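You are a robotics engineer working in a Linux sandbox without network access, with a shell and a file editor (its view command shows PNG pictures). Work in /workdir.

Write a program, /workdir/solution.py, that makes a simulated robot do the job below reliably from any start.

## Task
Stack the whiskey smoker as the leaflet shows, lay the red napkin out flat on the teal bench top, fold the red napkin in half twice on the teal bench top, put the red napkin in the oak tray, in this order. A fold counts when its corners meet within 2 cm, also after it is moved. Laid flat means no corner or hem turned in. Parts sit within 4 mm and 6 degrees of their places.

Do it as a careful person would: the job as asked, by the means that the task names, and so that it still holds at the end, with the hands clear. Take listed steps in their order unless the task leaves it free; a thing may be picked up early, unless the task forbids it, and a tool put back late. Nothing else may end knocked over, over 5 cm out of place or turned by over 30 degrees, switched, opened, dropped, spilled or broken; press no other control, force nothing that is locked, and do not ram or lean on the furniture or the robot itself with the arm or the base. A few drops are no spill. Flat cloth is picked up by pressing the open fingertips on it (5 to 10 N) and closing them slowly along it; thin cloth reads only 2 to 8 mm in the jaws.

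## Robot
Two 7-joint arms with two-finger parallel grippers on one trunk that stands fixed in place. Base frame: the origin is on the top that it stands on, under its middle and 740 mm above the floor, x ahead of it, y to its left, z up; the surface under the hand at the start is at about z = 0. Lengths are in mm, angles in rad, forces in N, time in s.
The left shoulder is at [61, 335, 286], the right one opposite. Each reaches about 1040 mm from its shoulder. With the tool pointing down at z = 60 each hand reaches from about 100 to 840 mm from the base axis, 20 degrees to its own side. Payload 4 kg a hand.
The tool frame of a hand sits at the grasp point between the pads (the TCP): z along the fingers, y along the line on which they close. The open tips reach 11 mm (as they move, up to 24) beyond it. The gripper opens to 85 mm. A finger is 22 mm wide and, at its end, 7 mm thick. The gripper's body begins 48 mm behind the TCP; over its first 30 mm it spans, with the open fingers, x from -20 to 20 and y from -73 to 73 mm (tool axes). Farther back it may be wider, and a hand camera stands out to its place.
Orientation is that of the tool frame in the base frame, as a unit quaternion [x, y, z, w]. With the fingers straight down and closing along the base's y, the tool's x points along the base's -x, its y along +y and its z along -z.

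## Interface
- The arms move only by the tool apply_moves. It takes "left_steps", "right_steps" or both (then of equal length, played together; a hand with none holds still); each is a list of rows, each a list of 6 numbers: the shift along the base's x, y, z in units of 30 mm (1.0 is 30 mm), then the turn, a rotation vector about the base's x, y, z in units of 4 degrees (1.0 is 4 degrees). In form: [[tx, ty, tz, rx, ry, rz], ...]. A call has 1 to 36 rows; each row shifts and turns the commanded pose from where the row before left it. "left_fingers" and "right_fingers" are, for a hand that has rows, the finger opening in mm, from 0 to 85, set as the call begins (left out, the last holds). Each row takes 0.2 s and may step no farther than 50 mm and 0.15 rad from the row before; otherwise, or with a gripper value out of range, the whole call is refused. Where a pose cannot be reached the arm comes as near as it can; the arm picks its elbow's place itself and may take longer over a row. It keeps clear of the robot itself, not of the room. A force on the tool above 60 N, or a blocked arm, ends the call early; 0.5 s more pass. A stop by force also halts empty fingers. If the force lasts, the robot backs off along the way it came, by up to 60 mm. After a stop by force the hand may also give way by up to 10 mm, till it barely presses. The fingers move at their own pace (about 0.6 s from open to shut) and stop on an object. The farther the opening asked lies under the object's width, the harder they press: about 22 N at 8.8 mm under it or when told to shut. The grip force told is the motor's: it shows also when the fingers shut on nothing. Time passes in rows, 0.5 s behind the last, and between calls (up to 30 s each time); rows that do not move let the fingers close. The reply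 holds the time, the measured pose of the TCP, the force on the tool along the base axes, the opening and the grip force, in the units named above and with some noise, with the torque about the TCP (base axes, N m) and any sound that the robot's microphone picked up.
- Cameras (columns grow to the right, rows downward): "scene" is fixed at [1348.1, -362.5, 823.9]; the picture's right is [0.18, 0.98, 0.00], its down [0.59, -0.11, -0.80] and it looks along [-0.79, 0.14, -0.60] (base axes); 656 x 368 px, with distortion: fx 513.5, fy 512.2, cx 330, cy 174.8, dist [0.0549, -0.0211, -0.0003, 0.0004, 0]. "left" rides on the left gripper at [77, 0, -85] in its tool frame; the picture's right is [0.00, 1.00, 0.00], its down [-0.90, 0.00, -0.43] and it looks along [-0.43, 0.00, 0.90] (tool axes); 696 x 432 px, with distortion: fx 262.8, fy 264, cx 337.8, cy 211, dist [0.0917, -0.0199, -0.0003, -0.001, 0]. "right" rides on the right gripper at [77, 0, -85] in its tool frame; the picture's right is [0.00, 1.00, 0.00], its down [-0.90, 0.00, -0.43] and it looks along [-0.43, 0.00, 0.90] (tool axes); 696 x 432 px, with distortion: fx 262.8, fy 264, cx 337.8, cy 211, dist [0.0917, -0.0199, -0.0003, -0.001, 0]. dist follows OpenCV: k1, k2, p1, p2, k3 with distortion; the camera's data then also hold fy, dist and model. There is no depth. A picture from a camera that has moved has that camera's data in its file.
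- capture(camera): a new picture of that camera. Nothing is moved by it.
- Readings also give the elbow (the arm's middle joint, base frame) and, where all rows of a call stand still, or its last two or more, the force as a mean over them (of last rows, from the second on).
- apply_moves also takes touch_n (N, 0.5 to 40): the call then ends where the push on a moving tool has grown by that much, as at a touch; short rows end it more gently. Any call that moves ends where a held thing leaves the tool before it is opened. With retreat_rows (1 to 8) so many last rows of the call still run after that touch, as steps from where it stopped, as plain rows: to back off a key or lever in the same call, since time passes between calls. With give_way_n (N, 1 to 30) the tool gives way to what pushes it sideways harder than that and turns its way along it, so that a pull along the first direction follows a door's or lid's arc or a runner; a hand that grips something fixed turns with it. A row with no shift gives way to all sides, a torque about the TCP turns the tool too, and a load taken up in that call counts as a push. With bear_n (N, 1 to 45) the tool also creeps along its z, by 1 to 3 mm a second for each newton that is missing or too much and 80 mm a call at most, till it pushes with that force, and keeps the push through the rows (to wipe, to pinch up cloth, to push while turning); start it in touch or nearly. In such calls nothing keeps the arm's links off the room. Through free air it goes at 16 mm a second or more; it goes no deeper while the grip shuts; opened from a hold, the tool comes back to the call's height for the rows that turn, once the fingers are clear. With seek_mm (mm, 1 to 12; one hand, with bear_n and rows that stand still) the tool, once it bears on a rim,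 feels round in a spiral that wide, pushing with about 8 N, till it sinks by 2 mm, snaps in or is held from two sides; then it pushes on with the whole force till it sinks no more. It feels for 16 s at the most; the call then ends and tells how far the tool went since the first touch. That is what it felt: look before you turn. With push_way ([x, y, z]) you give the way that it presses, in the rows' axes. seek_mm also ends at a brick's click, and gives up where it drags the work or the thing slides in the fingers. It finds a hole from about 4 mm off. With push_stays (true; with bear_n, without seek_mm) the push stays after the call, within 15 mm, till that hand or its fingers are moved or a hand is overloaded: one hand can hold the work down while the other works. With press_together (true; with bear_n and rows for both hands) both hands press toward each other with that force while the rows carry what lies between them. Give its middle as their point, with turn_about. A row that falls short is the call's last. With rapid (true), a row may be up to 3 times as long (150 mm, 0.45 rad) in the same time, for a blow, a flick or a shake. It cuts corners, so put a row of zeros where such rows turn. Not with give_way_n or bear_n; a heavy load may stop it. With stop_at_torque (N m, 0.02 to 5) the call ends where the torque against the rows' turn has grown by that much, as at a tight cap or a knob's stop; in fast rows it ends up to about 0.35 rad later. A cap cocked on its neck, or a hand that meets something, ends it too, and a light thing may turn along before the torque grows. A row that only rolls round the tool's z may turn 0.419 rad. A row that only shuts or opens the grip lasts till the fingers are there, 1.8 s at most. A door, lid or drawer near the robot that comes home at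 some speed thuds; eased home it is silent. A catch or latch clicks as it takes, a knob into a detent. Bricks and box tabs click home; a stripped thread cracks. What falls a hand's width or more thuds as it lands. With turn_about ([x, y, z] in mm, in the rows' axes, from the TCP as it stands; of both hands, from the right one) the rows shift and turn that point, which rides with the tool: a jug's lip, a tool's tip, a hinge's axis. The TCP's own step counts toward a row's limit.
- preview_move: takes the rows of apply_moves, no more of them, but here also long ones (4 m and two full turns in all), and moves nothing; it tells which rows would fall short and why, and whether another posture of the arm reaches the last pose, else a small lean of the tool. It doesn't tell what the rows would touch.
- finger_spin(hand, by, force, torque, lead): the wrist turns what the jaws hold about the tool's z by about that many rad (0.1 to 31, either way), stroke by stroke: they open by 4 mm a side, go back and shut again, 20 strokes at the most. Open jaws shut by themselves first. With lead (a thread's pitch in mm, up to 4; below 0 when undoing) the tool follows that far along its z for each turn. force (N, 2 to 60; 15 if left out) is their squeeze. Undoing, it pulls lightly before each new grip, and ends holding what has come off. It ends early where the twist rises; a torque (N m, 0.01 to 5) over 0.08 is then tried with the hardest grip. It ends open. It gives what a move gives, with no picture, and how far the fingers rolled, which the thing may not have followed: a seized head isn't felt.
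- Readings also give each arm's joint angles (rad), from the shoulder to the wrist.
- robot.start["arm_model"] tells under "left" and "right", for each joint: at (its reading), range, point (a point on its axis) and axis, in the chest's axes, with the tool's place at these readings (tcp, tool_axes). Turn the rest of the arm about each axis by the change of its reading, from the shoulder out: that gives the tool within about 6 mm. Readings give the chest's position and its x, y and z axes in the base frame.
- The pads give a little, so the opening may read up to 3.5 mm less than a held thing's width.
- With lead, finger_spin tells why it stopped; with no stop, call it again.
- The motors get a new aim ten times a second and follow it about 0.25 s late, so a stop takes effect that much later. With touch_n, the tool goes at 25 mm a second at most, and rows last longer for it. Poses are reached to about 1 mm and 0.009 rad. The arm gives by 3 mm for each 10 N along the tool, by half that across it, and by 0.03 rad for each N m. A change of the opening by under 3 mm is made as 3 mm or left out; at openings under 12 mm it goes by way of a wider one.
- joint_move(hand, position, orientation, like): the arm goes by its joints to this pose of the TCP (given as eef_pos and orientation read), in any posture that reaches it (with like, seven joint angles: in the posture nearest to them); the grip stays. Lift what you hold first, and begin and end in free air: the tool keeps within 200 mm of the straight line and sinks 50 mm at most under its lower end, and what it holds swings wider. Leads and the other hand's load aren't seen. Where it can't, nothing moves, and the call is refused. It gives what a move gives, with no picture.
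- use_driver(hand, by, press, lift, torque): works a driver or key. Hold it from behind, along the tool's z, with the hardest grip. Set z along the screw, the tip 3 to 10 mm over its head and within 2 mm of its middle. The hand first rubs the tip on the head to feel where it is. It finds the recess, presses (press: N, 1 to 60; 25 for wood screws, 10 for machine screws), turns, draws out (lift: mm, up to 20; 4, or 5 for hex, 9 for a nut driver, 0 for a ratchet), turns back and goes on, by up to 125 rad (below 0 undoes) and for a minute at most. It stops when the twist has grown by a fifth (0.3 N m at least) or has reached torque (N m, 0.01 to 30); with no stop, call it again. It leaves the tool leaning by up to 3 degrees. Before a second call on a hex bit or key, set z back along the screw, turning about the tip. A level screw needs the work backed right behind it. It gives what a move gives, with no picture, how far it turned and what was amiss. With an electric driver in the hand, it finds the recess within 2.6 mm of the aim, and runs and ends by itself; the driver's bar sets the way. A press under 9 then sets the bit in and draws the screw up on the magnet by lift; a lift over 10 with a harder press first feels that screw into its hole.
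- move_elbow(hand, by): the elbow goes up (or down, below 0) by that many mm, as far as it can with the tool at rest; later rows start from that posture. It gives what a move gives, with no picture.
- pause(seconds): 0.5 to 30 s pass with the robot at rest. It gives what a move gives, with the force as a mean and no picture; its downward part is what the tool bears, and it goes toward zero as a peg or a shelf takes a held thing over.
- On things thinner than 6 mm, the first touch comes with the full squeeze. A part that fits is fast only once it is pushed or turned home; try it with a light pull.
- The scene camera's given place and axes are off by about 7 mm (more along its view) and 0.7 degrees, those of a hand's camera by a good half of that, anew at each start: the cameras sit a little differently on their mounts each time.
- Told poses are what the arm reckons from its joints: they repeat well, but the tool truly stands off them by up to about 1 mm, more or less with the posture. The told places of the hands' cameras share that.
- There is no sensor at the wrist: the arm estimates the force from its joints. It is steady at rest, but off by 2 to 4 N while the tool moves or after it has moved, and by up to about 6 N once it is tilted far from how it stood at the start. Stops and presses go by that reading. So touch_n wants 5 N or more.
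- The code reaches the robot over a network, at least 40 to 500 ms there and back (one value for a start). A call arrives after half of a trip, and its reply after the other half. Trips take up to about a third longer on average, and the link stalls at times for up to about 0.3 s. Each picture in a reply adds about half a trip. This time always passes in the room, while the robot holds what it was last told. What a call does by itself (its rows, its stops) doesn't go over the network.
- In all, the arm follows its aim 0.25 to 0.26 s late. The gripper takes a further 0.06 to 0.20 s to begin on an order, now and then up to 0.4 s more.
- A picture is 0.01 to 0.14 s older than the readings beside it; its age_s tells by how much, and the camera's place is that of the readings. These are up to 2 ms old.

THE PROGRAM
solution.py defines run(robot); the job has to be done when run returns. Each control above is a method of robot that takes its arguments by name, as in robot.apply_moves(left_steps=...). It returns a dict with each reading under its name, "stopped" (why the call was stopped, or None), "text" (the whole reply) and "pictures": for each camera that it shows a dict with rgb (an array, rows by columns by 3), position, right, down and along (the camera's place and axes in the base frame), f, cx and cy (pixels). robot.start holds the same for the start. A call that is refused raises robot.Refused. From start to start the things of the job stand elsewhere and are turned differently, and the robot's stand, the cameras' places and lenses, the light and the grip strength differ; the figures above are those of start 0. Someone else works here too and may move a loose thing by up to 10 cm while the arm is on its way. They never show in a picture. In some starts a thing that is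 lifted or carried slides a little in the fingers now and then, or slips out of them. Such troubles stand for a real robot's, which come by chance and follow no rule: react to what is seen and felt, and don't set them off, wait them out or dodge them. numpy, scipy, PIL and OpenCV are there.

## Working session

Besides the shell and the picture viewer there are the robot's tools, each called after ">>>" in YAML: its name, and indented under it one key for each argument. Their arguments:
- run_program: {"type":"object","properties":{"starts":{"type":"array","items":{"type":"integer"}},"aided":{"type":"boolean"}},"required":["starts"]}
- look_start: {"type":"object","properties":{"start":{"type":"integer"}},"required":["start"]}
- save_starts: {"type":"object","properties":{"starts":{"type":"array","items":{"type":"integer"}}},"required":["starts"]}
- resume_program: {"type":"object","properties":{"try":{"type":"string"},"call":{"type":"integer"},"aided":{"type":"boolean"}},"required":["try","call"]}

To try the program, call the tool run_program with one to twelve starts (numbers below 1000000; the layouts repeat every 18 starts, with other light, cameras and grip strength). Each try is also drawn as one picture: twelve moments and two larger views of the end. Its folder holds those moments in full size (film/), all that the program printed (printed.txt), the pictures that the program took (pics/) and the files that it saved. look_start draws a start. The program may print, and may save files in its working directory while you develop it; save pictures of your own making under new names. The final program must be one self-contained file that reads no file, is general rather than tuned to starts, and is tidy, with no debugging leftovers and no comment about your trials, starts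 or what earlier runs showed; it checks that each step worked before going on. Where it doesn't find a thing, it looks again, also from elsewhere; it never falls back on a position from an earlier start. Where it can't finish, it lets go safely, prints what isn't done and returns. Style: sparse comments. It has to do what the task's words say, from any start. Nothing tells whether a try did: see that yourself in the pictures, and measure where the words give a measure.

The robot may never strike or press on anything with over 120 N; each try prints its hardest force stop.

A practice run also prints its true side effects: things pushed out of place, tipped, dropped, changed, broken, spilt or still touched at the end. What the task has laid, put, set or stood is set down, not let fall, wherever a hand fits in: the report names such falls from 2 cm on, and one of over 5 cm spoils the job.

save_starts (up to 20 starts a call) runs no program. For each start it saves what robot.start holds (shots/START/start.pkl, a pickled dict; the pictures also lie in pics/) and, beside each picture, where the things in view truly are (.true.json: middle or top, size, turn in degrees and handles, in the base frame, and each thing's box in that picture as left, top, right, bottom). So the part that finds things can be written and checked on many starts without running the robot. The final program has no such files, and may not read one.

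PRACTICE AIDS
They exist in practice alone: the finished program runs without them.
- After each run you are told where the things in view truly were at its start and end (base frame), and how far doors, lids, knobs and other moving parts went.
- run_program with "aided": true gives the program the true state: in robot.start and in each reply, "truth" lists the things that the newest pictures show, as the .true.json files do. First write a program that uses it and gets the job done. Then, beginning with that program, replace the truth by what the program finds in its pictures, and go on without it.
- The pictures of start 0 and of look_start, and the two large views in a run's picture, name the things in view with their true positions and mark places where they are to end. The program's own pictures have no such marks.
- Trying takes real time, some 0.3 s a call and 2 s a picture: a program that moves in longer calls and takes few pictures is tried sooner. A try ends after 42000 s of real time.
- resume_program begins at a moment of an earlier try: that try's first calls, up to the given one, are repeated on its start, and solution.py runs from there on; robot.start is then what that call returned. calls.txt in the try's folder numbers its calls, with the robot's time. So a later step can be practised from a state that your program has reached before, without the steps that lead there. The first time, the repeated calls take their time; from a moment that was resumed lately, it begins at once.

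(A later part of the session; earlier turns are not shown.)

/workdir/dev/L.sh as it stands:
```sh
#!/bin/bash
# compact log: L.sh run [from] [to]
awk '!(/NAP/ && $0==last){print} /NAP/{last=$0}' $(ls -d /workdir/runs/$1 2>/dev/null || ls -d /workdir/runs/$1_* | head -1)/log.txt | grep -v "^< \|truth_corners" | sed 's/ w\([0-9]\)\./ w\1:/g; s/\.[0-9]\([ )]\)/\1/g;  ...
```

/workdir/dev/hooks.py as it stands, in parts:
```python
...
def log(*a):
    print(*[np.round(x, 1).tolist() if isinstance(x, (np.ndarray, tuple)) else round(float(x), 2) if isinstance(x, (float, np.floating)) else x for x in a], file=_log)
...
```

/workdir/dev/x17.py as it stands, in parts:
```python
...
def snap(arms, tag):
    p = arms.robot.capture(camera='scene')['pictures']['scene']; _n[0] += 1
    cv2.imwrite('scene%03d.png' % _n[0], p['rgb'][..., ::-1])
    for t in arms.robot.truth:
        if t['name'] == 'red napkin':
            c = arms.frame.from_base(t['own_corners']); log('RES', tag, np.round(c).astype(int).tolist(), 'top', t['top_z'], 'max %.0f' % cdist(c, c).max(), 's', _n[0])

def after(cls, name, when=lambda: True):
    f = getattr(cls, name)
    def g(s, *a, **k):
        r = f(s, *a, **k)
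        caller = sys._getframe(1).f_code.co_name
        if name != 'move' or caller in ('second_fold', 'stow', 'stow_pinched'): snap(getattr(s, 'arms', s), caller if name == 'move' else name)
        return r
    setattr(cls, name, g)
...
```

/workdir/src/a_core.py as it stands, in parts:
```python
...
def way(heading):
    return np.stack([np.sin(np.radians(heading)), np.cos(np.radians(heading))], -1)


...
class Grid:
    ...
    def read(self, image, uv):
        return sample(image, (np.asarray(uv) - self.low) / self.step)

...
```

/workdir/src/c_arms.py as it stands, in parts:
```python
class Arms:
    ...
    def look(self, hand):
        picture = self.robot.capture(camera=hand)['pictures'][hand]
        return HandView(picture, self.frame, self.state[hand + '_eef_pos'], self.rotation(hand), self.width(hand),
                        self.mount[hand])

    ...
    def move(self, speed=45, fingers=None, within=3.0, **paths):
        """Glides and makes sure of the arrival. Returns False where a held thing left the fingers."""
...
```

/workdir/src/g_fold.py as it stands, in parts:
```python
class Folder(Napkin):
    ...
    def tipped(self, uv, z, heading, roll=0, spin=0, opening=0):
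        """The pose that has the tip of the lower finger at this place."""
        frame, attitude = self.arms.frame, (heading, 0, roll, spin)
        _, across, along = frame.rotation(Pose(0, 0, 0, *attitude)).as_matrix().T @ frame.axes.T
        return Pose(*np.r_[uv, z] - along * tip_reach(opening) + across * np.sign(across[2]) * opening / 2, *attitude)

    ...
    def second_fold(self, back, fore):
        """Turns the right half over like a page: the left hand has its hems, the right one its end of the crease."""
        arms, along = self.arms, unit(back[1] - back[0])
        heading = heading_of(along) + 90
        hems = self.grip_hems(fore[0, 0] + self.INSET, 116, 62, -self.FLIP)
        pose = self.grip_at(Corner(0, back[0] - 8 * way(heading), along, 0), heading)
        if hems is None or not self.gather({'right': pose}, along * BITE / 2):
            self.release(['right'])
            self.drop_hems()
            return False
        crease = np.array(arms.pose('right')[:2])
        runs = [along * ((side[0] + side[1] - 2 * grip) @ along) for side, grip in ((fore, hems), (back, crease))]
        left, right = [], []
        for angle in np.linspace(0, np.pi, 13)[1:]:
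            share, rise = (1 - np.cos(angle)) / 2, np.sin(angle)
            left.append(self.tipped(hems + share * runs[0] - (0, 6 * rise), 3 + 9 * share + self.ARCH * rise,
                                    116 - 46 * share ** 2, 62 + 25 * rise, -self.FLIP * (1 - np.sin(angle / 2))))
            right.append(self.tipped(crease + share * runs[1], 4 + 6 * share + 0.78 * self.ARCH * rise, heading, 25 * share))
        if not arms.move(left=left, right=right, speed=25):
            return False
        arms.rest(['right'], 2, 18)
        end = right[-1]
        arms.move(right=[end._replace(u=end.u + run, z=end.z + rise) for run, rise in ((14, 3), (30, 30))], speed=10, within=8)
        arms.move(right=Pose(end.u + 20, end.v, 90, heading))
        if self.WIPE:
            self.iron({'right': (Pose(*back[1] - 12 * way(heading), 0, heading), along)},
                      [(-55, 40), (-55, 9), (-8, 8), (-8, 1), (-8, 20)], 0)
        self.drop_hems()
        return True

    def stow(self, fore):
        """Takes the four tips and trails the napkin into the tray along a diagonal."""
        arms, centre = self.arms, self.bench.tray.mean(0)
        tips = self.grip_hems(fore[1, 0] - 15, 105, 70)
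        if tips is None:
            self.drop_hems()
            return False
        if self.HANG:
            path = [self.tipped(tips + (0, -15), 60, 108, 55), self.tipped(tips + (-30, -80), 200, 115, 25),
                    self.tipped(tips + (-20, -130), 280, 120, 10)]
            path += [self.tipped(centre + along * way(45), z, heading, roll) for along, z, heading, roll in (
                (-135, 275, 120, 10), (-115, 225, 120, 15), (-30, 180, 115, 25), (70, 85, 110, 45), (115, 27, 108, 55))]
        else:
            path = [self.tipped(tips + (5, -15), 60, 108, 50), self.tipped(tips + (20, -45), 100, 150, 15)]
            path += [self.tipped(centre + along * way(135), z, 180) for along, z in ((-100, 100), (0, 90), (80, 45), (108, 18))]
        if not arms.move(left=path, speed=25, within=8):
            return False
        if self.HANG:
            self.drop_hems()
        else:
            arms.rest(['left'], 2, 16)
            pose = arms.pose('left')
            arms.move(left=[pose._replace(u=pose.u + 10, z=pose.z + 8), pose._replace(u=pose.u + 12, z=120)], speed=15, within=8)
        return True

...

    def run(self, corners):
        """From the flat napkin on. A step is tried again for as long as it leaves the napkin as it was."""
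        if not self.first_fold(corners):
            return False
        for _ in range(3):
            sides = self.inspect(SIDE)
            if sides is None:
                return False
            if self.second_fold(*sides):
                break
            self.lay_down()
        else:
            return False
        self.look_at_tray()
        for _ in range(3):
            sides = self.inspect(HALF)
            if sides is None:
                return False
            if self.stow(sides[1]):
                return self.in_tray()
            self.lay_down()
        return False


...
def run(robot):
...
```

```bash
cd /workdir; dev/L.sh 045 | grep -v "^ #.* r(" | cut -c1-170 | head -130
```

```text
 #2 t8 l(265 70 299 h90) w85 g0 Fz-1  
   J left [0.44 0.56 -0.33 1.12 0.18 1.49 -1.52] elbow [322.0 97.0 574.0] miss 1 want [12.0 105.0 240.0 180.0 0.0 0.0 0.0] spin 0
   J right [0.16 0.43 0.04 1.01 -0.02 1.7 -0.13] elbow [-45.0 -311.0 599.0] miss 0 want [-230.0 -60.0 330.0 135.0 0.0 0.0 0.0] spin 0
> second_fold [[-154.0 40.0] [178.0 40.0]] [[-154.0 206.0] [178.0 206.0]]
> grip_hems -151 116 62 -175
 #5 t27 l(-145 244 4 h119 r62 s-174) w43 g0 Fz1  
   J left [0.02 1.49 -0.29 0.42 -0.75 1.53 -2.68] elbow [229.0 311.0 250.0] miss 0 want [-145.0 245.0 5.0 116.0 0.0 62.0 -175.0] spin -174
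 #6 t29 l(-145 205 32 h116 r62 s-175) w43 g0 Fz0  
   J left [0.05 1.4 -0.3 0.58 -0.75 1.48 -2.67] elbow [226.0 301.0 292.0] miss 0 want [-145.0 206.0 32.0 116.0 0.0 62.0 -175.0] spin -175
 #7 t31 l(-141 216 13 h116 r62 s-175) w0:0 g24 Fz0  
 #8 t32 l(-141 216 14 h116 r62 s-175) w0:0 g23 Fz0  
   J right [0.29 0.72 -0.18 1.42 0.13 1.02 0.3] elbow [-76.0 -211.0 534.0] miss 0 want [-146.0 48.0 60.0 180.0 0.0 0.0 0.0] spin 0
   J right [0.3 0.76 -0.16 1.45 0.14 0.94 0.28] elbow [-80.0 -196.0 521.0] miss 1 want [-146.0 48.0 26.0 180.0 0.0 0.0 0.0] spin 0
   J left [-0.32 1.4 -0.9 0.98 0.18 1.88 0.72] elbow [350.0 391.0 293.0] miss 1 want [168.0 218.0 24.0 70.0 0.0 62.0 -0.0] spin 0
   J right [1.2 0.8 -0.02 1.45 0.46 1.13 -0.68] elbow [178.0 -172.0 510.0] miss 0 want [159.0 48.0 32.0 180.0 0.0 25.0 0.0] spin 0
   J right [1.24 0.79 -0.03 1.35 0.43 1.25 -0.68] elbow [188.0 -179.0 513.0] miss 0 want [189.0 48.0 62.0 180.0 0.0 25.0 0.0] spin 0
   J right [0.88 0.62 -0.23 1.5 0.15 1.03 -0.35] elbow [78.0 -206.0 559.0] miss 0 want [179.0 48.0 90.0 180.0 0.0 0.0 0.0] spin 0
   J right [0.86 0.61 -0.23 1.45 0.14 1.1 -0.32] elbow [74.0 -210.0 562.0] miss 0 want [169.0 53.0 110.0 180.0 -0.0 -0.0 0.0] spin 0
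> drop_hems
 #19 t55 l(167 218 27 h70 r62) w14 g0 Fz0  
 #20 t57 l(153 256 53 h70 r62) w14 g0 Fz0  
   J left [-0.25 1.38 -0.78 0.75 0.1 2.05 0.79] elbow [324.0 376.0 300.0] miss 0 want [154.0 256.0 53.0 70.0 -0.0 62.0 0.0] spin 0
 #21 t58 l(153 257 63 h70 r62) w14 g0 Fz0  
 #22 t60 l(153 255 160 h110) w14 g0 Fz-1  
   J left [-0.16 0.45 -0.55 1.61 0.26 1.15 -0.02] elbow [428.0 166.0 597.0] miss 0 want [154.0 256.0 160.0 110.0 0.0 0.0 0.0] spin 0
   J left [0.35 0.35 -0.34 1.44 0.12 1.37 -1.48] elbow [402.0 82.0 612.0] miss 0 want [95.0 105.0 240.0 180.0 0.0 0.0 0.0] spin 0
   J right [0.17 0.42 0.06 1.02 -0.02 1.69 -0.13] elbow [-43.0 -312.0 600.0] miss 0 want [-230.0 -60.0 330.0 135.0 0.0 0.0 0.0] spin 0
> stow [[-154.0 206.0] [178.0 206.0]]
> grip_hems 163 105 70
 #24 t68 l(165 247 3 h105 r70) w44 g0 Fz1  
   J left [-0.68 1.45 -0.91 1.24 -0.03 1.48 0.58] elbow [491.0 432.0 272.0] miss 0 want [166.0 248.0 3.0 105.0 0.0 70.0 0.0] spin 0
 #25 t70 l(167 209 30 h105 r70) w44 g0 Fz0  
   J left [-0.7 1.37 -0.93 1.41 -0.06 1.37 0.55] elbow [501.0 427.0 304.0] miss 0 want [166.0 209.0 30.0 105.0 0.0 70.0 0.0] spin 0
 #26 t72 l(168 217 10 h105 r70) w0:0 g25 Fz1  
 #27 t73 l(168 217 11 h105 r70) w0:0 g26 Fz1  
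 #28 t81 l(361 20 118 h109 p-2 r42) w0:0 g25 Fz-0  
 #29 t82 l(405 68 40 h108 r55) w0:0 g26 Fz-1  
   J left [-0.59 0.72 0.07 2.37 -0.47 1.03 1.59] elbow [479.0 291.0 532.0] miss 1 want [406.0 69.0 41.0 108.0 0.0 55.0 0.0] spin -0
> drop_hems
 #30 t84 l(405 68 45 h108 r55) w14 g0 Fz0  
 #31 t85 l(418 105 70 h108 r55) w14 g0 Fz1  
   J left [-0.62 0.64 0.11 2.25 -0.39 1.22 1.52] elbow [491.0 267.0 553.0] miss 0 want [418.0 106.0 70.0 108.0 0.0 55.0 -0.0] spin -0
 #32 t88 l(417 106 159 h110) w14 g0 Fz-2  
   J left [-0.31 -0.34 -0.26 2.37 -0.1 1.1 0.55] elbow [598.0 -107.0 612.0] miss 0 want [418.0 106.0 160.0 110.0 0.0 0.0 0.0] spin 0
   J left [0.39 0.56 -0.42 1.14 0.22 1.48 -1.55] elbow [327.0 108.0 575.0] miss 0 want [12.0 105.0 240.0 180.0 0.0 0.0 0.0] spin 0
   J right [0.17 0.43 0.06 1.01 -0.03 1.71 -0.13] elbow [-44.0 -310.0 599.0] miss 1 want [-230.0 -60.0 330.0 135.0 0.0 0.0 0.0] spin 0
> second_fold [[-154.0 40.0] [178.0 40.0]] [[-154.0 206.0] [178.0 206.0]]
> grip_hems -151 116 62 -175
 #34 t98 l(-144 244 3 h119 r62 s-174) w44 g0 Fz1  
   J left [0.01 1.49 -0.35 0.44 -0.7 1.52 -2.68] elbow [233.0 315.0 251.0] miss 1 want [-145.0 245.0 5.0 116.0 0.0 62.0 -175.0] spin -174
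 #35 t101 l(-145 205 32 h116 r62 s-175) w44 g0 Fz1  
   J left [0.04 1.41 -0.36 0.56 -0.7 1.49 -2.69] elbow [228.0 304.0 285.0] miss 0 want [-145.0 206.0 32.0 116.0 0.0 62.0 -175.0] spin -175
 #36 t102 l(-141 216 14 h116 r62 s-175) w0:0 g26 Fz1  
 #37 t103 l(-141 216 14 h116 r62 s-175) w0:0 g25 Fz1  
   J right [0.31 0.71 -0.13 1.42 0.1 1.01 0.32] elbow [-70.0 -208.0 535.0] miss 0 want [-146.0 48.0 60.0 180.0 0.0 0.0 0.0] spin 0
   J right [0.32 0.76 -0.12 1.45 0.11 0.94 0.31] elbow [-74.0 -194.0 522.0] miss 0 want [-146.0 48.0 26.0 180.0 0.0 0.0 0.0] spin 0
   J left [-0.02 1.46 -0.45 0.53 -0.7 1.54 -2.27] elbow [242.0 322.0 264.0] miss 0 want [-135.0 216.0 42.0 116.0 0.0 68.0 -152.0] spin -152
   J left [-0.09 1.46 -0.58 0.62 -0.66 1.53 -1.86] elbow [266.0 342.0 268.0] miss 1 want [-119.0 216.0 68.0 116.0 0.0 74.0 -130.0] spin -130
   J left [-0.17 1.44 -0.66 0.72 -0.64 1.54 -1.45] elbow [292.0 361.0 274.0] miss 1 want [-93.0 215.0 90.0 115.0 0.0 80.0 -108.0] spin -108
   J left [-0.24 1.44 -0.74 0.81 -0.61 1.56 -1.07] elbow [319.0 378.0 276.0] miss 1 want [-60.0 215.0 108.0 113.0 0.0 84.0 -88.0] spin -88
   J left [-0.31 1.44 -0.81 0.87 -0.55 1.62 -0.73] elbow [344.0 391.0 275.0] miss 0 want [-22.0 215.0 119.0 110.0 0.0 86.0 -68.0] spin -68
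   J left [-0.35 1.45 -0.86 0.88 -0.46 1.71 -0.44] elbow [358.0 398.0 270.0] miss 0 want [18.0 215.0 124.0 104.0 0.0 87.0 -51.0] spin -51
   J left [-0.36 1.47 -0.9 0.86 -0.36 1.82 -0.18] elbow [364.0 402.0 263.0] miss 0 want [57.0 216.0 121.0 98.0 0.0 86.0 -36.0] spin -36
   J left [-0.36 1.49 -0.96 0.83 -0.22 1.93 0.04] elbow [363.0 402.0 256.0] miss 0 want [94.0 216.0 112.0 90.0 0.0 84.0 -23.0] spin -23
   J left [-0.34 1.49 -0.98 0.82 -0.09 2.01 0.26] elbow [356.0 400.0 256.0] miss 0 want [124.0 217.0 96.0 82.0 0.0 80.0 -13.0] spin -14
   J left [-0.33 1.48 -0.99 0.84 0.05 2.03 0.46] elbow [351.0 396.0 262.0] miss 0 want [147.0 217.0 75.0 76.0 0.0 75.0 -6.0] spin -6
   J left [-0.33 1.46 -0.99 0.9 0.16 1.99 0.61] elbow [352.0 395.0 270.0] miss 0 want [162.0 217.0 51.0 72.0 0.0 68.0 -1.0] spin -1
   J left [-0.34 1.42 -0.98 0.98 0.24 1.88 0.67] elbow [357.0 396.0 282.0] miss 0 want [168.0 218.0 24.0 70.0 0.0 62.0 -0.0] spin -0
   J right [1.26 0.78 0.0 1.36 0.4 1.24 -0.65] elbow [192.0 -183.0 514.0] miss 0 want [188.0 48.0 62.0 180.0 0.0 25.0 0.0] spin 0
   J right [0.9 0.62 -0.19 1.49 0.13 1.04 -0.33] elbow [84.0 -206.0 558.0] miss 1 want [178.0 48.0 90.0 180.0 0.0 0.0 0.0] spin 0
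   J right [0.88 0.6 -0.19 1.46 0.12 1.09 -0.32] elbow [79.0 -213.0 564.0] miss 0 want [170.0 52.0 110.0 180.0 0.0 0.0 0.0] spin 0
> drop_hems
 #59 t134 l(168 217 27 h70 r62) w14 g0 Fz0  
 #60 t135 l(153 255 53 h70 r62) w14 g0 Fz-1  
   J left [-0.26 1.39 -0.83 0.76 0.14 2.05 0.76] elbow [328.0 378.0 296.0] miss 1 want [154.0 256.0 52.0 70.0 -0.0 62.0 -0.0] spin -0
 #61 t136 l(153 256 64 h71 r62) w14 g0 Fz1  
 #62 t139 l(155 255 159 h110) w14 g0 Fz-1  
   J left [-0.16 0.45 -0.55 1.62 0.25 1.15 -0.02] elbow [429.0 167.0 597.0] miss 0 want [154.0 256.0 160.0 110.0 0.0 0.0 0.0] spin 0
   J left [0.32 0.35 -0.38 1.44 0.13 1.37 -1.48] elbow [401.0 87.0 611.0] miss 0 want [95.0 105.0 240.0 180.0 0.0 0.0 0.0] spin 0
   J right [0.19 0.42 0.1 1.02 -0.05 1.7 -0.11] elbow [-41.0 -309.0 599.0] miss 0 want [-230.0 -60.0 330.0 135.0 0.0 0.0 0.0] spin 0
> stow [[-154.0 206.0] [178.0 206.0]]
> grip_hems 163 105 70
 #64 t147 l(166 248 3 h105 r70) w44 g0 Fz0  
   J left [-0.68 1.45 -0.92 1.24 -0.02 1.49 0.56] elbow [491.0 433.0 270.0] miss 0 want [166.0 248.0 3.0 105.0 0.0 70.0 0.0] spin -0
 #65 t149 l(166 209 30 h105 r70) w44 g0 Fz-0  
   J left [-0.7 1.38 -0.94 1.41 -0.05 1.37 0.54] elbow [501.0 429.0 302.0] miss 0 want [166.0 209.0 30.0 105.0 0.0 70.0 0.0] spin -0
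 #66 t150 l(168 217 11 h105 r70) w0:0 g26 Fz1  
 #67 t151 l(168 217 11 h105 r70) w0:0 g26 Fz1  
 #68 t152 l(169 199 74 h108 r55) w0:0 g26 Fz0  
   J left [-0.73 1.1 -0.97 1.62 -0.04 1.18 0.41] elbow [515.0 389.0 412.0] miss 0 want [169.0 199.0 74.0 108.0 0.0 55.0 0.0] spin 0
 #69 t154 l(137 124 222 h115 r25) w0:0 g26 Fz-0  
   J left [-0.5 0.44 -1.0 1.66 -0.07 1.19 -0.07] elbow [486.0 188.0 598.0] miss 0 want [137.0 125.0 222.0 115.0 0.0 25.0 0.0] spin 0
 #70 t156 l(145 69 303 h120 r10) w0:0 g26 Fz-0  
   J left [-0.24 0.23 -0.96 1.5 0.04 1.43 -0.44] elbow [487.0 99.0 627.0] miss 0 want [145.0 69.0 304.0 120.0 0.0 10.0 0.0] spin 0
 #71 t158 l(225 -122 298 h120 r10) w0:0 g26 Fz-0  
   J left [-0.17 -0.07 -1.16 1.7 -0.21 1.36 -0.69] elbow [556.0 -7.0 635.0] miss 0 want [225.0 -123.0 299.0 120.0 0.0 10.0 0.0] spin 0
 #72 t159 l(240 -106 248 h120 r15) w0:0 g26 Fz0  
   J left [-0.14 -0.18 -0.93 1.94 -0.41 1.2 -0.4] elbow [583.0 -44.0 629.0] miss 0 want [240.0 -107.0 249.0 120.0 0.0 15.0 0.0] spin 0
 #73 t161 l(301 -43 202 h115 r25) w0:0 g26 Fz-0  
   J left [-0.11 -0.26 -0.41 2.27 -0.59 1.2 0.3] elbow [603.0 -66.0 621.0] miss 0 want [302.0 -43.0 202.0 115.0 0.0 25.0 0.0] spin 0
 #74 t163 l(374 34 102 h106 r46 s-3) w0:0 g25 Fz-1  
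   J left [-0.4 0.33 0.02 2.45 -0.52 1.1 1.28] elbow [480.0 146.0 614.0] miss 0 want [374.0 35.0 102.0 110.0 0.0 45.0 0.0] spin -3
 #75 t164 l(405 69 40 h108 r55) w0:0 g26 Fz1  
   J left [-0.6 0.72 0.06 2.37 -0.47 1.03 1.58] elbow [483.0 290.0 532.0] miss 0 want [406.0 69.0 41.0 108.0 0.0 55.0 0.0] spin 0
> drop_hems
 #76 t165 l(405 69 45 h108 r55) w14 g0 Fz2  
 #77 t167 l(418 107 69 h108 r55) w14 g0 Fz0  
   J left [-0.63 0.64 0.09 2.25 -0.38 1.21 1.52] elbow [495.0 267.0 553.0] miss 0 want [418.0 107.0 70.0 108.0 0.0 55.0 0.0] spin 0
 #78 t170 l(418 107 160 h110) w14 g0 Fz-1  
   J left [-0.34 -0.35 -0.27 2.37 -0.1 1.1 0.56] elbow [596.0 -112.0 610.0] miss 0 want [418.0 107.0 160.0 110.0 0.0 0.0 0.0] spin 0
```

```bash
cd /workdir; python3 - <<'P'
s=open('src/g_fold.py').read()
s=s.replace("116 - 46 * share ** 2, 62 + 25 * rise, ","116 - 40 * share ** 2, 62 + 30 * rise * (1 - 0.6 * share), ")
s=s.replace("""                    self.tipped(tips + (-20, -130), 280, 120, 10)]
            path += [self.tipped(centre + along * way(45), z, heading, roll) for along, z, heading, roll in (
                (-135, 275, 120, 10), (-115, 225, 120, 15), (-30, 180, 115, 25), (70, 85, 110, 45), (115, 27, 108, 55))]
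""","""                    self.tipped(tips + (-20, -130), 280, 120, 10), self.tipped(centre - 135 * way(45), 275, 120, 10)]
            if not arms.move(left=path, speed=25):
                return False
            path = [self.tipped(centre + along * way(45), z, heading, roll) for along, z, heading, roll in (
                (-120, 225, 120, 15), (-30, 180, 115, 25), (70, 85, 110, 45), (115, 27, 108, 55))]
""")
open('src/g_fold.py','w').write(s)
s=open('dev/x17.py').read()
a=s.index('def after('); b=s.index('def run(')
s=s[:a]+'''def after(cls, name):
    f = getattr(cls, name)
    def g(s, *a, **k):
        r = f(s, *a, **k); arms = getattr(s, 'arms', s)
        caller = sys._getframe(1).f_code.co_name
        if name == 'move' and caller not in ('second_fold', 'stow'): return r
        if name in ('gather', 'iron') and caller != 'second_fold': return r
        snap(arms, caller if name == 'move' else name)
        if caller == 'second_fold' and name in ('move', 'gather', 'iron'): arms.look('right')
        if name == 'grip_hems' or name == 'move' and 'left' in k: arms.look('left')
        return r
    setattr(cls, name, g)
for n in ('grip_hems', 'drop_hems', 'gather', 'iron'): after(Folder, n)
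after(Arms, 'move')

def vary(f, i):
    f.INSET = (1, 6)[i // 2 % 2]
    f.ARCH = (115, 115, 85)[i % 3]
    f.WIPE = i % 2 == 0
    f.HANG = i % 4 != 1
    log('VARIANT', i, f.INSET, f.ARCH, int(f.WIPE), int(f.HANG))

'''+s[b:].replace('i += 4','i += 5')
open('dev/x19.py','w').write(s)
P
dev/build.sh x19
```

```text
built
```

>>> run_program:
  starts: [38,39,40,41,42,43,44,45,46,47,48,49]
  aided: true

```text
start 38: the program ran to its end; ended at 409 s after 221 calls; force stops 0; side effects: none; picture: runs/046_start38/film.png
truly, at the start (base frame, mm): slate coaster middle [586.0, -248.0, 9.0], turned 144.0 degrees; tasting glass middle [740.0, -219.0, 33.0], turned 102.0 degrees; smoker chimney middle [705.0, -340.0, 18.0], turned 163.0 degrees; chip basket middle [564.0, -416.0, 12.0], turned 151.0 degrees; smoker lid middle [467.0, -295.0, 16.0], turned 140.0 degrees; red napkin middle [398.0, -69.0, 21.0], its own corners [[453.0, -134.0, 1.0], [340.0, -124.0, 1.0], [337.0, 47.0, 1.0], [497.0, -27.0, 1.0]], 31% lying open; teal bench top top [318.0, -177.0, 0.0], turned 135.0 degrees; tray top [173.0, 152.0, 6.0], turned 135.0 degrees; leaflet middle [442.0, -504.0, 133.0], turned 134.0 degrees
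truly, at the end (base frame, mm): slate coaster middle [601.0, -326.0, 9.0], turned 143.0 degrees; tasting glass middle [601.0, -325.0, 44.0], turned 100.0 degrees; smoker chimney middle [602.0, -326.0, 87.0], turned 165.0 degrees; smoker lid middle [601.0, -326.0, 121.0], turned 105.0 degrees; red napkin middle [180.0, 178.0, 14.0], its own corners [[167.0, 289.0, 12.0], [168.0, 281.0, 7.0], [172.0, 284.0, 7.0], [164.0, 292.0, 12.0]], 24% lying open; teal bench top top [318.0, -177.0, 0.0], turned 135.0 degrees; tray top [173.0, 153.0, 6.0], turned 135.0 degrees; oak tray middle [173.0, 153.0, 13.0], turned 135.0 degrees
0 the napkin was not found

start 39: the program ran to its end; ended at 576 s after 308 calls; force stops 0; side effects: none; picture: runs/046_start39/film.png
truly, at the start (base frame, mm): slate coaster middle [594.0, -215.0, 9.0], turned 125.0 degrees; tasting glass middle [728.0, -304.0, 33.0], turned 160.0 degrees; smoker chimney middle [594.0, -460.0, 18.0], turned 141.0 degrees; chip basket middle [562.0, -324.0, 12.0], turned 134.0 degrees; smoker lid middle [469.0, -297.0, 16.0], turned 124.0 degrees; red napkin middle [398.0, -69.0, 21.0], its own corners [[453.0, -134.0, 1.0], [340.0, -124.0, 1.0], [337.0, 47.0, 1.0], [497.0, -27.0, 1.0]], 31% lying open; teal bench top top [318.0, -177.0, 0.0], turned 135.0 degrees; tray top [173.0, 152.0, 6.0], turned 135.0 degrees; leaflet middle [454.0, -549.0, 133.0], turned 138.0 degrees; oak tray middle [173.0, 152.0, 13.0], turned 135.0 degrees
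truly, at the end (base frame, mm): slate coaster middle [669.0, -266.0, 9.0], turned 124.0 degrees; tasting glass middle [668.0, -266.0, 44.0], turned 169.0 degrees; smoker chimney middle [669.0, -265.0, 87.0], turned 165.0 degrees; smoker lid middle [669.0, -265.0, 121.0], turned 125.0 degrees; red napkin middle [415.0, -84.0, 1.0], its own corners [[409.0, 146.0, 3.0], [647.0, -83.0, 9.0], [415.0, -314.0, 1.0], [184.0, -88.0, 11.0]], 98% lying open; teal bench top top [318.0, -177.0, 0.0], turned 135.0 degrees; tray top [175.0, 157.0, 6.0], turned 135.0 degrees; oak tray middle [175.0, 157.0, 13.0], turned 135.0 degrees; leaflet middle [454.0, -549.0, 133.0], turned 138.0 degrees
0 dev time limit

start 40: the program ran to its end; ended at 554 s after 300 calls; force stops 0; side effects: none; picture: runs/046_start40/film.png
truly, at the start (base frame, mm): slate coaster middle [608.0, -103.0, 9.0], turned 152.0 degrees; tasting glass middle [677.0, -320.0, 33.0], turned 103.0 degrees; smoker chimney middle [632.0, -406.0, 18.0], turned 133.0 degrees; chip basket middle [544.0, -330.0, 12.0], turned 156.0 degrees; smoker lid middle [520.0, -261.0, 16.0], turned 128.0 degrees; red napkin middle [398.0, -69.0, 21.0], its own corners [[453.0, -134.0, 1.0], [340.0, -124.0, 1.0], [337.0, 47.0, 1.0], [497.0, -27.0, 1.0]], 31% lying open; teal bench top top [318.0, -177.0, 0.0], turned 135.0 degrees; tray top [173.0, 152.0, 6.0], turned 135.0 degrees; leaflet middle [463.0, -500.0, 133.0], turned 138.0 degrees
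truly, at the end (base frame, mm): slate coaster middle [721.0, -215.0, 9.0], turned 150.0 degrees; tasting glass middle [721.0, -215.0, 44.0], turned 122.0 degrees; smoker chimney middle [720.0, -216.0, 87.0], turned 151.0 degrees; smoker lid middle [719.0, -216.0, 121.0], turned 129.0 degrees; red napkin middle [294.0, -111.0, 6.0], its own corners [[225.0, -41.0, 43.0], [410.0, -2.0, 10.0], [378.0, -272.0, 30.0], [375.0, -31.0, 1.0]], 45% lying open; teal bench top top [318.0, -177.0, 0.0], turned 135.0 degrees; tray top [173.0, 152.0, 6.0], turned 135.0 degrees; leaflet middle [463.0, -500.0, 133.0], turned 138.0 degrees; oak tray middle [173.0, 152.0, 13.0], turned 135.0 degrees
0 dev time limit

start 41: the program ran to its end; ended at 566 s after 304 calls; force stops 0; side effects: none; picture: runs/046_start41/film.png
truly, at the start (base frame, mm): slate coaster middle [605.0, -286.0, 9.0], turned 135.0 degrees; tasting glass middle [713.0, -185.0, 33.0], turned 155.0 degrees; smoker chimney middle [722.0, -340.0, 18.0], turned 115.0 degrees; chip basket middle [506.0, -394.0, 12.0], turned 141.0 degrees; smoker lid middle [399.0, -268.0, 16.0], turned 101.0 degrees; red napkin middle [398.0, -69.0, 21.0], its own corners [[453.0, -134.0, 1.0], [340.0, -124.0, 1.0], [337.0, 47.0, 1.0], [497.0, -27.0, 1.0]], 31% lying open; teal bench top top [318.0, -177.0, 0.0], turned 135.0 degrees; leaflet middle [446.0, -565.0, 133.0], turned 136.0 degrees
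truly, at the end (base frame, mm): slate coaster middle [598.0, -331.0, 9.0], turned 136.0 degrees; tasting glass middle [599.0, -330.0, 44.0], turned 149.0 degrees; smoker chimney middle [600.0, -330.0, 87.0], turned 115.0 degrees; smoker lid middle [600.0, -330.0, 121.0], turned 90.0 degrees; red napkin middle [372.0, -44.0, 18.0], its own corners [[431.0, -16.0, 1.0], [406.0, -90.0, 6.0], [441.0, -21.0, 14.0], [443.0, -25.0, 1.0]], 21% lying open; teal bench top top [318.0, -177.0, 0.0], turned 135.0 degrees; tray top [173.0, 152.0, 6.0], turned 135.0 degrees; oak tray middle [173.0, 152.0, 13.0], turned 135.0 degrees; leaflet middle [446.0, -565.0, 133.0], turned 136.0 degrees
0 dev time limit

start 42: the program ran to its end; ended at 575 s after 316 calls; force stops 0; side effects: none; picture: runs/046_start42/film.png
truly, at the start (base frame, mm): slate coaster middle [628.0, -165.0, 9.0], turned 156.0 degrees; tasting glass middle [683.0, -300.0, 33.0], turned 114.0 degrees; smoker chimney middle [544.0, -460.0, 18.0], turned 120.0 degrees; chip basket middle [558.0, -264.0, 12.0], turned 144.0 degrees; smoker lid middle [464.0, -252.0, 16.0], turned 141.0 degrees; red napkin middle [398.0, -69.0, 21.0], its own corners [[453.0, -134.0, 1.0], [340.0, -124.0, 1.0], [337.0, 47.0, 1.0], [497.0, -27.0, 1.0]], 31% lying open; teal bench top top [318.0, -177.0, 0.0], turned 135.0 degrees; leaflet middle [375.0, -519.0, 133.0], turned 133.0 degrees
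truly, at the end (base frame, mm): slate coaster middle [699.0, -236.0, 9.0], turned 156.0 degrees; tasting glass middle [699.0, -235.0, 44.0], turned 126.0 degrees; smoker chimney middle [700.0, -234.0, 87.0], turned 145.0 degrees; smoker lid middle [700.0, -235.0, 121.0], turned 139.0 degrees; red napkin middle [411.0, -142.0, 12.0], its own corners [[461.0, -46.0, 1.0], [419.0, -165.0, 38.0], [454.0, -91.0, 1.0], [443.0, -135.0, 1.0]], 25% lying open; teal bench top top [318.0, -177.0, 0.0], turned 135.0 degrees; oak tray middle [173.0, 152.0, 13.0], turned 135.0 degrees; leaflet middle [375.0, -519.0, 133.0], turned 133.0 degrees
0 dev time limit

start 43: the program ran to its end; ended at 555 s after 353 calls; force stops 0; side effects: none; picture: runs/046_start43/film.png
truly, at the start (base frame, mm): slate coaster middle [639.0, -242.0, 9.0], turned 113.0 degrees; tasting glass middle [731.0, -381.0, 33.0], turned 100.0 degrees; smoker chimney middle [627.0, -449.0, 18.0], turned 112.0 degrees; chip basket middle [468.0, -405.0, 12.0], turned 164.0 degrees; smoker lid middle [520.0, -307.0, 16.0], turned 143.0 degrees; red napkin middle [398.0, -69.0, 21.0], its own corners [[453.0, -134.0, 1.0], [340.0, -124.0, 1.0], [337.0, 47.0, 1.0], [497.0, -27.0, 1.0]], 31% lying open; teal bench top top [318.0, -177.0, 0.0], turned 135.0 degrees; tray top [173.0, 152.0, 6.0], turned 135.0 degrees; leaflet middle [423.0, -569.0, 133.0], turned 132.0 degrees
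truly, at the end (base frame, mm): slate coaster middle [668.0, -265.0, 9.0], turned 116.0 degrees; tasting glass middle [668.0, -265.0, 44.0], turned 108.0 degrees; smoker chimney middle [668.0, -266.0, 87.0], turned 131.0 degrees; smoker lid middle [668.0, -265.0, 121.0], turned 166.0 degrees; red napkin middle [400.0, -157.0, 4.0], its own corners [[197.0, -59.0, 6.0], [465.0, -195.0, 1.0], [574.0, -263.0, 18.0], [463.0, 37.0, 1.0]], 67% lying open; teal bench top top [318.0, -177.0, 0.0], turned 135.0 degrees; tray top [171.0, 155.0, 6.0], turned 135.0 degrees; oak tray middle [171.0, 155.0, 13.0], turned 135.0 degrees; leaflet middle [423.0, -569.0, 133.0], turned 132.0 degrees
0 dev time limit

start 44: the program ran to its end; ended at 607 s after 294 calls; force stops 0; side effects: none; picture: runs/046_start44/film.png
truly, at the start (base frame, mm): slate coaster middle [615.0, -169.0, 9.0], turned 105.0 degrees; tasting glass middle [660.0, -326.0, 33.0], turned 145.0 degrees; smoker chimney middle [619.0, -434.0, 18.0], turned 102.0 degrees; chip basket middle [572.0, -353.0, 12.0], turned 145.0 degrees; smoker lid middle [507.0, -329.0, 16.0], turned 115.0 degrees; red napkin middle [398.0, -69.0, 21.0], its own corners [[453.0, -134.0, 1.0], [340.0, -124.0, 1.0], [337.0, 47.0, 1.0], [497.0, -27.0, 1.0]], 31% lying open; teal bench top top [318.0, -177.0, 0.0], turned 135.0 degrees; tray top [173.0, 152.0, 6.0], turned 135.0 degrees; leaflet middle [452.0, -515.0, 133.0], turned 131.0 degrees; oak tray middle [173.0, 152.0, 13.0], turned 135.0 degrees
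truly, at the end (base frame, mm): slate coaster middle [690.0, -243.0, 9.0], turned 102.0 degrees; tasting glass middle [690.0, -242.0, 44.0], turned 157.0 degrees; smoker chimney middle [690.0, -242.0, 87.0], turned 120.0 degrees; smoker lid middle [690.0, -242.0, 121.0], turned 122.0 degrees; red napkin middle [313.0, -117.0, 5.0], its own corners [[273.0, -31.0, 1.0], [431.0, -54.0, 8.0], [412.0, -283.0, 25.0], [380.0, -10.0, 23.0]], 43% lying open; teal bench top top [318.0, -177.0, 0.0], turned 135.0 degrees; tray top [175.0, 160.0, 6.0], turned 134.0 degrees; leaflet middle [452.0, -515.0, 133.0], turned 131.0 degrees; oak tray middle [175.0, 160.0, 13.0], turned 134.0 degrees
0 dev time limit

start 45: the program ran to its end; ended at 402 s after 238 calls; force stops 0; side effects: none; picture: runs/046_start45/film.png
truly, at the start (base frame, mm): slate coaster middle [608.0, -182.0, 9.0], turned 149.0 degrees; tasting glass middle [710.0, -270.0, 33.0], turned 125.0 degrees; smoker chimney middle [676.0, -435.0, 18.0], turned 150.0 degrees; chip basket middle [588.0, -384.0, 12.0], turned 102.0 degrees; smoker lid middle [518.0, -325.0, 16.0], turned 137.0 degrees; red napkin middle [398.0, -69.0, 21.0], its own corners [[453.0, -134.0, 1.0], [340.0, -124.0, 1.0], [337.0, 47.0, 1.0], [497.0, -27.0, 1.0]], 31% lying open; teal bench top top [318.0, -177.0, 0.0], turned 135.0 degrees; tray top [173.0, 152.0, 6.0], turned 135.0 degrees; leaflet middle [444.0, -537.0, 133.0], turned 119.0 degrees
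truly, at the end (base frame, mm): slate coaster middle [682.0, -255.0, 9.0], turned 150.0 degrees; tasting glass middle [681.0, -254.0, 44.0], turned 133.0 degrees; smoker chimney middle [682.0, -254.0, 87.0], turned 167.0 degrees; smoker lid middle [682.0, -254.0, 121.0], turned 143.0 degrees; red napkin middle [183.0, 172.0, 14.0], its own corners [[178.0, 291.0, 10.0], [180.0, 271.0, 7.0], [183.0, 273.0, 7.0], [179.0, 292.0, 7.0]], 24% lying open; teal bench top top [318.0, -177.0, 0.0], turned 135.0 degrees; tray top [174.0, 154.0, 6.0], turned 135.0 degrees; oak tray middle [174.0, 154.0, 13.0], turned 135.0 degrees
0 the napkin was not found

start 46: the program ran to its end; ended at 567 s after 301 calls; force stops 0; side effects: none; picture: runs/046_start46/film.png
truly, at the start (base frame, mm): slate coaster middle [613.0, -176.0, 9.0], turned 108.0 degrees; tasting glass middle [786.0, -241.0, 33.0], turned 147.0 degrees; smoker chimney middle [659.0, -411.0, 18.0], turned 167.0 degrees; chip basket middle [532.0, -369.0, 12.0], turned 110.0 degrees; smoker lid middle [495.0, -277.0, 16.0], turned 148.0 degrees; red napkin middle [398.0, -69.0, 21.0], its own corners [[453.0, -134.0, 1.0], [340.0, -124.0, 1.0], [337.0, 47.0, 1.0], [497.0, -27.0, 1.0]], 31% lying open; teal bench top top [318.0, -177.0, 0.0], turned 135.0 degrees; tray top [173.0, 152.0, 6.0], turned 135.0 degrees; leaflet middle [440.0, -507.0, 133.0], turned 127.0 degrees; oak tray middle [173.0, 152.0, 13.0], turned 135.0 degrees
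truly, at the end (base frame, mm): slate coaster middle [687.0, -252.0, 9.0], turned 105.0 degrees; tasting glass middle [687.0, -251.0, 44.0], turned 154.0 degrees; smoker chimney middle [687.0, -251.0, 87.0], turned -178.0 degrees; smoker lid middle [686.0, -250.0, 121.0], turned 148.0 degrees; red napkin middle [332.0, -95.0, 6.0], its own corners [[346.0, -23.0, 14.0], [286.0, -21.0, 1.0], [507.0, -4.0, 1.0], [407.0, -307.0, 23.0]], 56% lying open; teal bench top top [318.0, -177.0, 0.0], turned 135.0 degrees; tray top [173.0, 152.0, 6.0], turned 135.0 degrees; leaflet middle [440.0, -507.0, 133.0], turned 127.0 degrees; oak tray middle [173.0, 152.0, 13.0], turned 135.0 degrees
1 dev time limit

start 47: the program ran to its end; ended at 582 s after 339 calls; force stops 0; side effects: none; picture: runs/046_start47/film.png
truly, at the start (base frame, mm): slate coaster middle [629.0, -223.0, 9.0], turned 116.0 degrees; tasting glass middle [745.0, -310.0, 33.0], turned 147.0 degrees; smoker chimney middle [664.0, -400.0, 18.0], turned 123.0 degrees; chip basket middle [547.0, -320.0, 12.0], turned 129.0 degrees; smoker lid middle [460.0, -311.0, 16.0], turned 138.0 degrees; red napkin middle [398.0, -69.0, 21.0], its own corners [[453.0, -134.0, 1.0], [340.0, -124.0, 1.0], [337.0, 47.0, 1.0], [497.0, -27.0, 1.0]], 31% lying open; teal bench top top [318.0, -177.0, 0.0], turned 135.0 degrees; leaflet middle [439.0, -551.0, 133.0], turned 140.0 degrees
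truly, at the end (base frame, mm): slate coaster middle [675.0, -263.0, 9.0], turned 116.0 degrees; tasting glass middle [675.0, -263.0, 44.0], turned 158.0 degrees; smoker chimney middle [676.0, -263.0, 87.0], turned 152.0 degrees; smoker lid middle [675.0, -262.0, 121.0], turned 141.0 degrees; red napkin middle [480.0, -98.0, 13.0], its own corners [[361.0, -132.0, 1.0], [593.0, -115.0, 1.0], [399.0, -152.0, 2.0], [384.0, -158.0, 10.0]], 28% lying open; teal bench top top [318.0, -177.0, 0.0], turned 135.0 degrees; tray top [175.0, 161.0, 6.0], turned 134.0 degrees; oak tray middle [175.0, 161.0, 13.0], turned 134.0 degrees; leaflet middle [439.0, -551.0, 133.0], turned 140.0 degrees
0 dev time limit

start 48: the program ran to its end; ended at 552 s after 284 calls; force stops 0; side effects: none; picture: runs/046_start48/film.png
truly, at the start (base frame, mm): slate coaster middle [605.0, -236.0, 9.0], turned 110.0 degrees; tasting glass middle [753.0, -362.0, 33.0], turned 113.0 degrees; smoker chimney middle [635.0, -419.0, 18.0], turned 140.0 degrees; chip basket middle [549.0, -339.0, 12.0], turned 147.0 degrees; smoker lid middle [468.0, -308.0, 16.0], turned 145.0 degrees; red napkin middle [398.0, -69.0, 21.0], its own corners [[453.0, -134.0, 1.0], [340.0, -124.0, 1.0], [337.0, 47.0, 1.0], [497.0, -27.0, 1.0]], 31% lying open; tray top [173.0, 152.0, 6.0], turned 135.0 degrees; leaflet middle [406.0, -470.0, 133.0], turned 140.0 degrees
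truly, at the end (base frame, mm): slate coaster middle [659.0, -283.0, 9.0], turned 108.0 degrees; tasting glass middle [659.0, -282.0, 44.0], turned 122.0 degrees; smoker chimney middle [659.0, -281.0, 87.0], turned 154.0 degrees; smoker lid middle [659.0, -281.0, 121.0], turned 143.0 degrees; red napkin middle [423.0, -72.0, 2.0], its own corners [[547.0, 50.0, 2.0], [307.0, -88.0, 1.0], [400.0, -260.0, 9.0], [595.0, -73.0, 12.0]], 65% lying open; teal bench top top [318.0, -177.0, 0.0], turned 135.0 degrees; tray top [169.0, 161.0, 6.0], turned 135.0 degrees; leaflet middle [406.0, -470.0, 133.0], turned 140.0 degrees; oak tray middle [169.0, 161.0, 13.0], turned 135.0 degrees
0 dev time limit

start 49: the program ran to its end; ended at 678 s after 397 calls; force stops 0; side effects: none; picture: runs/046_start49/film.png
truly, at the start (base frame, mm): slate coaster middle [654.0, -209.0, 9.0], turned 117.0 degrees; tasting glass middle [738.0, -324.0, 33.0], turned 132.0 degrees; smoker chimney middle [623.0, -433.0, 18.0], turned 155.0 degrees; chip basket middle [585.0, -316.0, 12.0], turned 120.0 degrees; smoker lid middle [493.0, -397.0, 16.0], turned 163.0 degrees; red napkin middle [398.0, -69.0, 21.0], its own corners [[453.0, -134.0, 1.0], [340.0, -124.0, 1.0], [337.0, 47.0, 1.0], [497.0, -27.0, 1.0]], 31% lying open; teal bench top top [318.0, -177.0, 0.0], turned 135.0 degrees; leaflet middle [433.0, -565.0, 133.0], turned 130.0 degrees
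truly, at the end (base frame, mm): slate coaster middle [688.0, -248.0, 9.0], turned 117.0 degrees; tasting glass middle [688.0, -248.0, 44.0], turned 147.0 degrees; smoker chimney middle [688.0, -248.0, 87.0], turned 176.0 degrees; smoker lid middle [688.0, -248.0, 121.0], turned 178.0 degrees; red napkin middle [503.0, 49.0, 0.0], its own corners [[444.0, 218.0, -6.0], [662.0, -33.0, 1.0], [665.0, -10.0, -30.0], [432.0, 218.0, -8.0]], 48% lying open; teal bench top top [318.0, -177.0, 0.0], turned 135.0 degrees; tray top [173.0, 154.0, 6.0], turned 135.0 degrees; oak tray middle [173.0, 154.0, 13.0], turned 135.0 degrees; leaflet middle [433.0, -565.0, 133.0], turned 130.0 degrees
0 0 dev time limit
```

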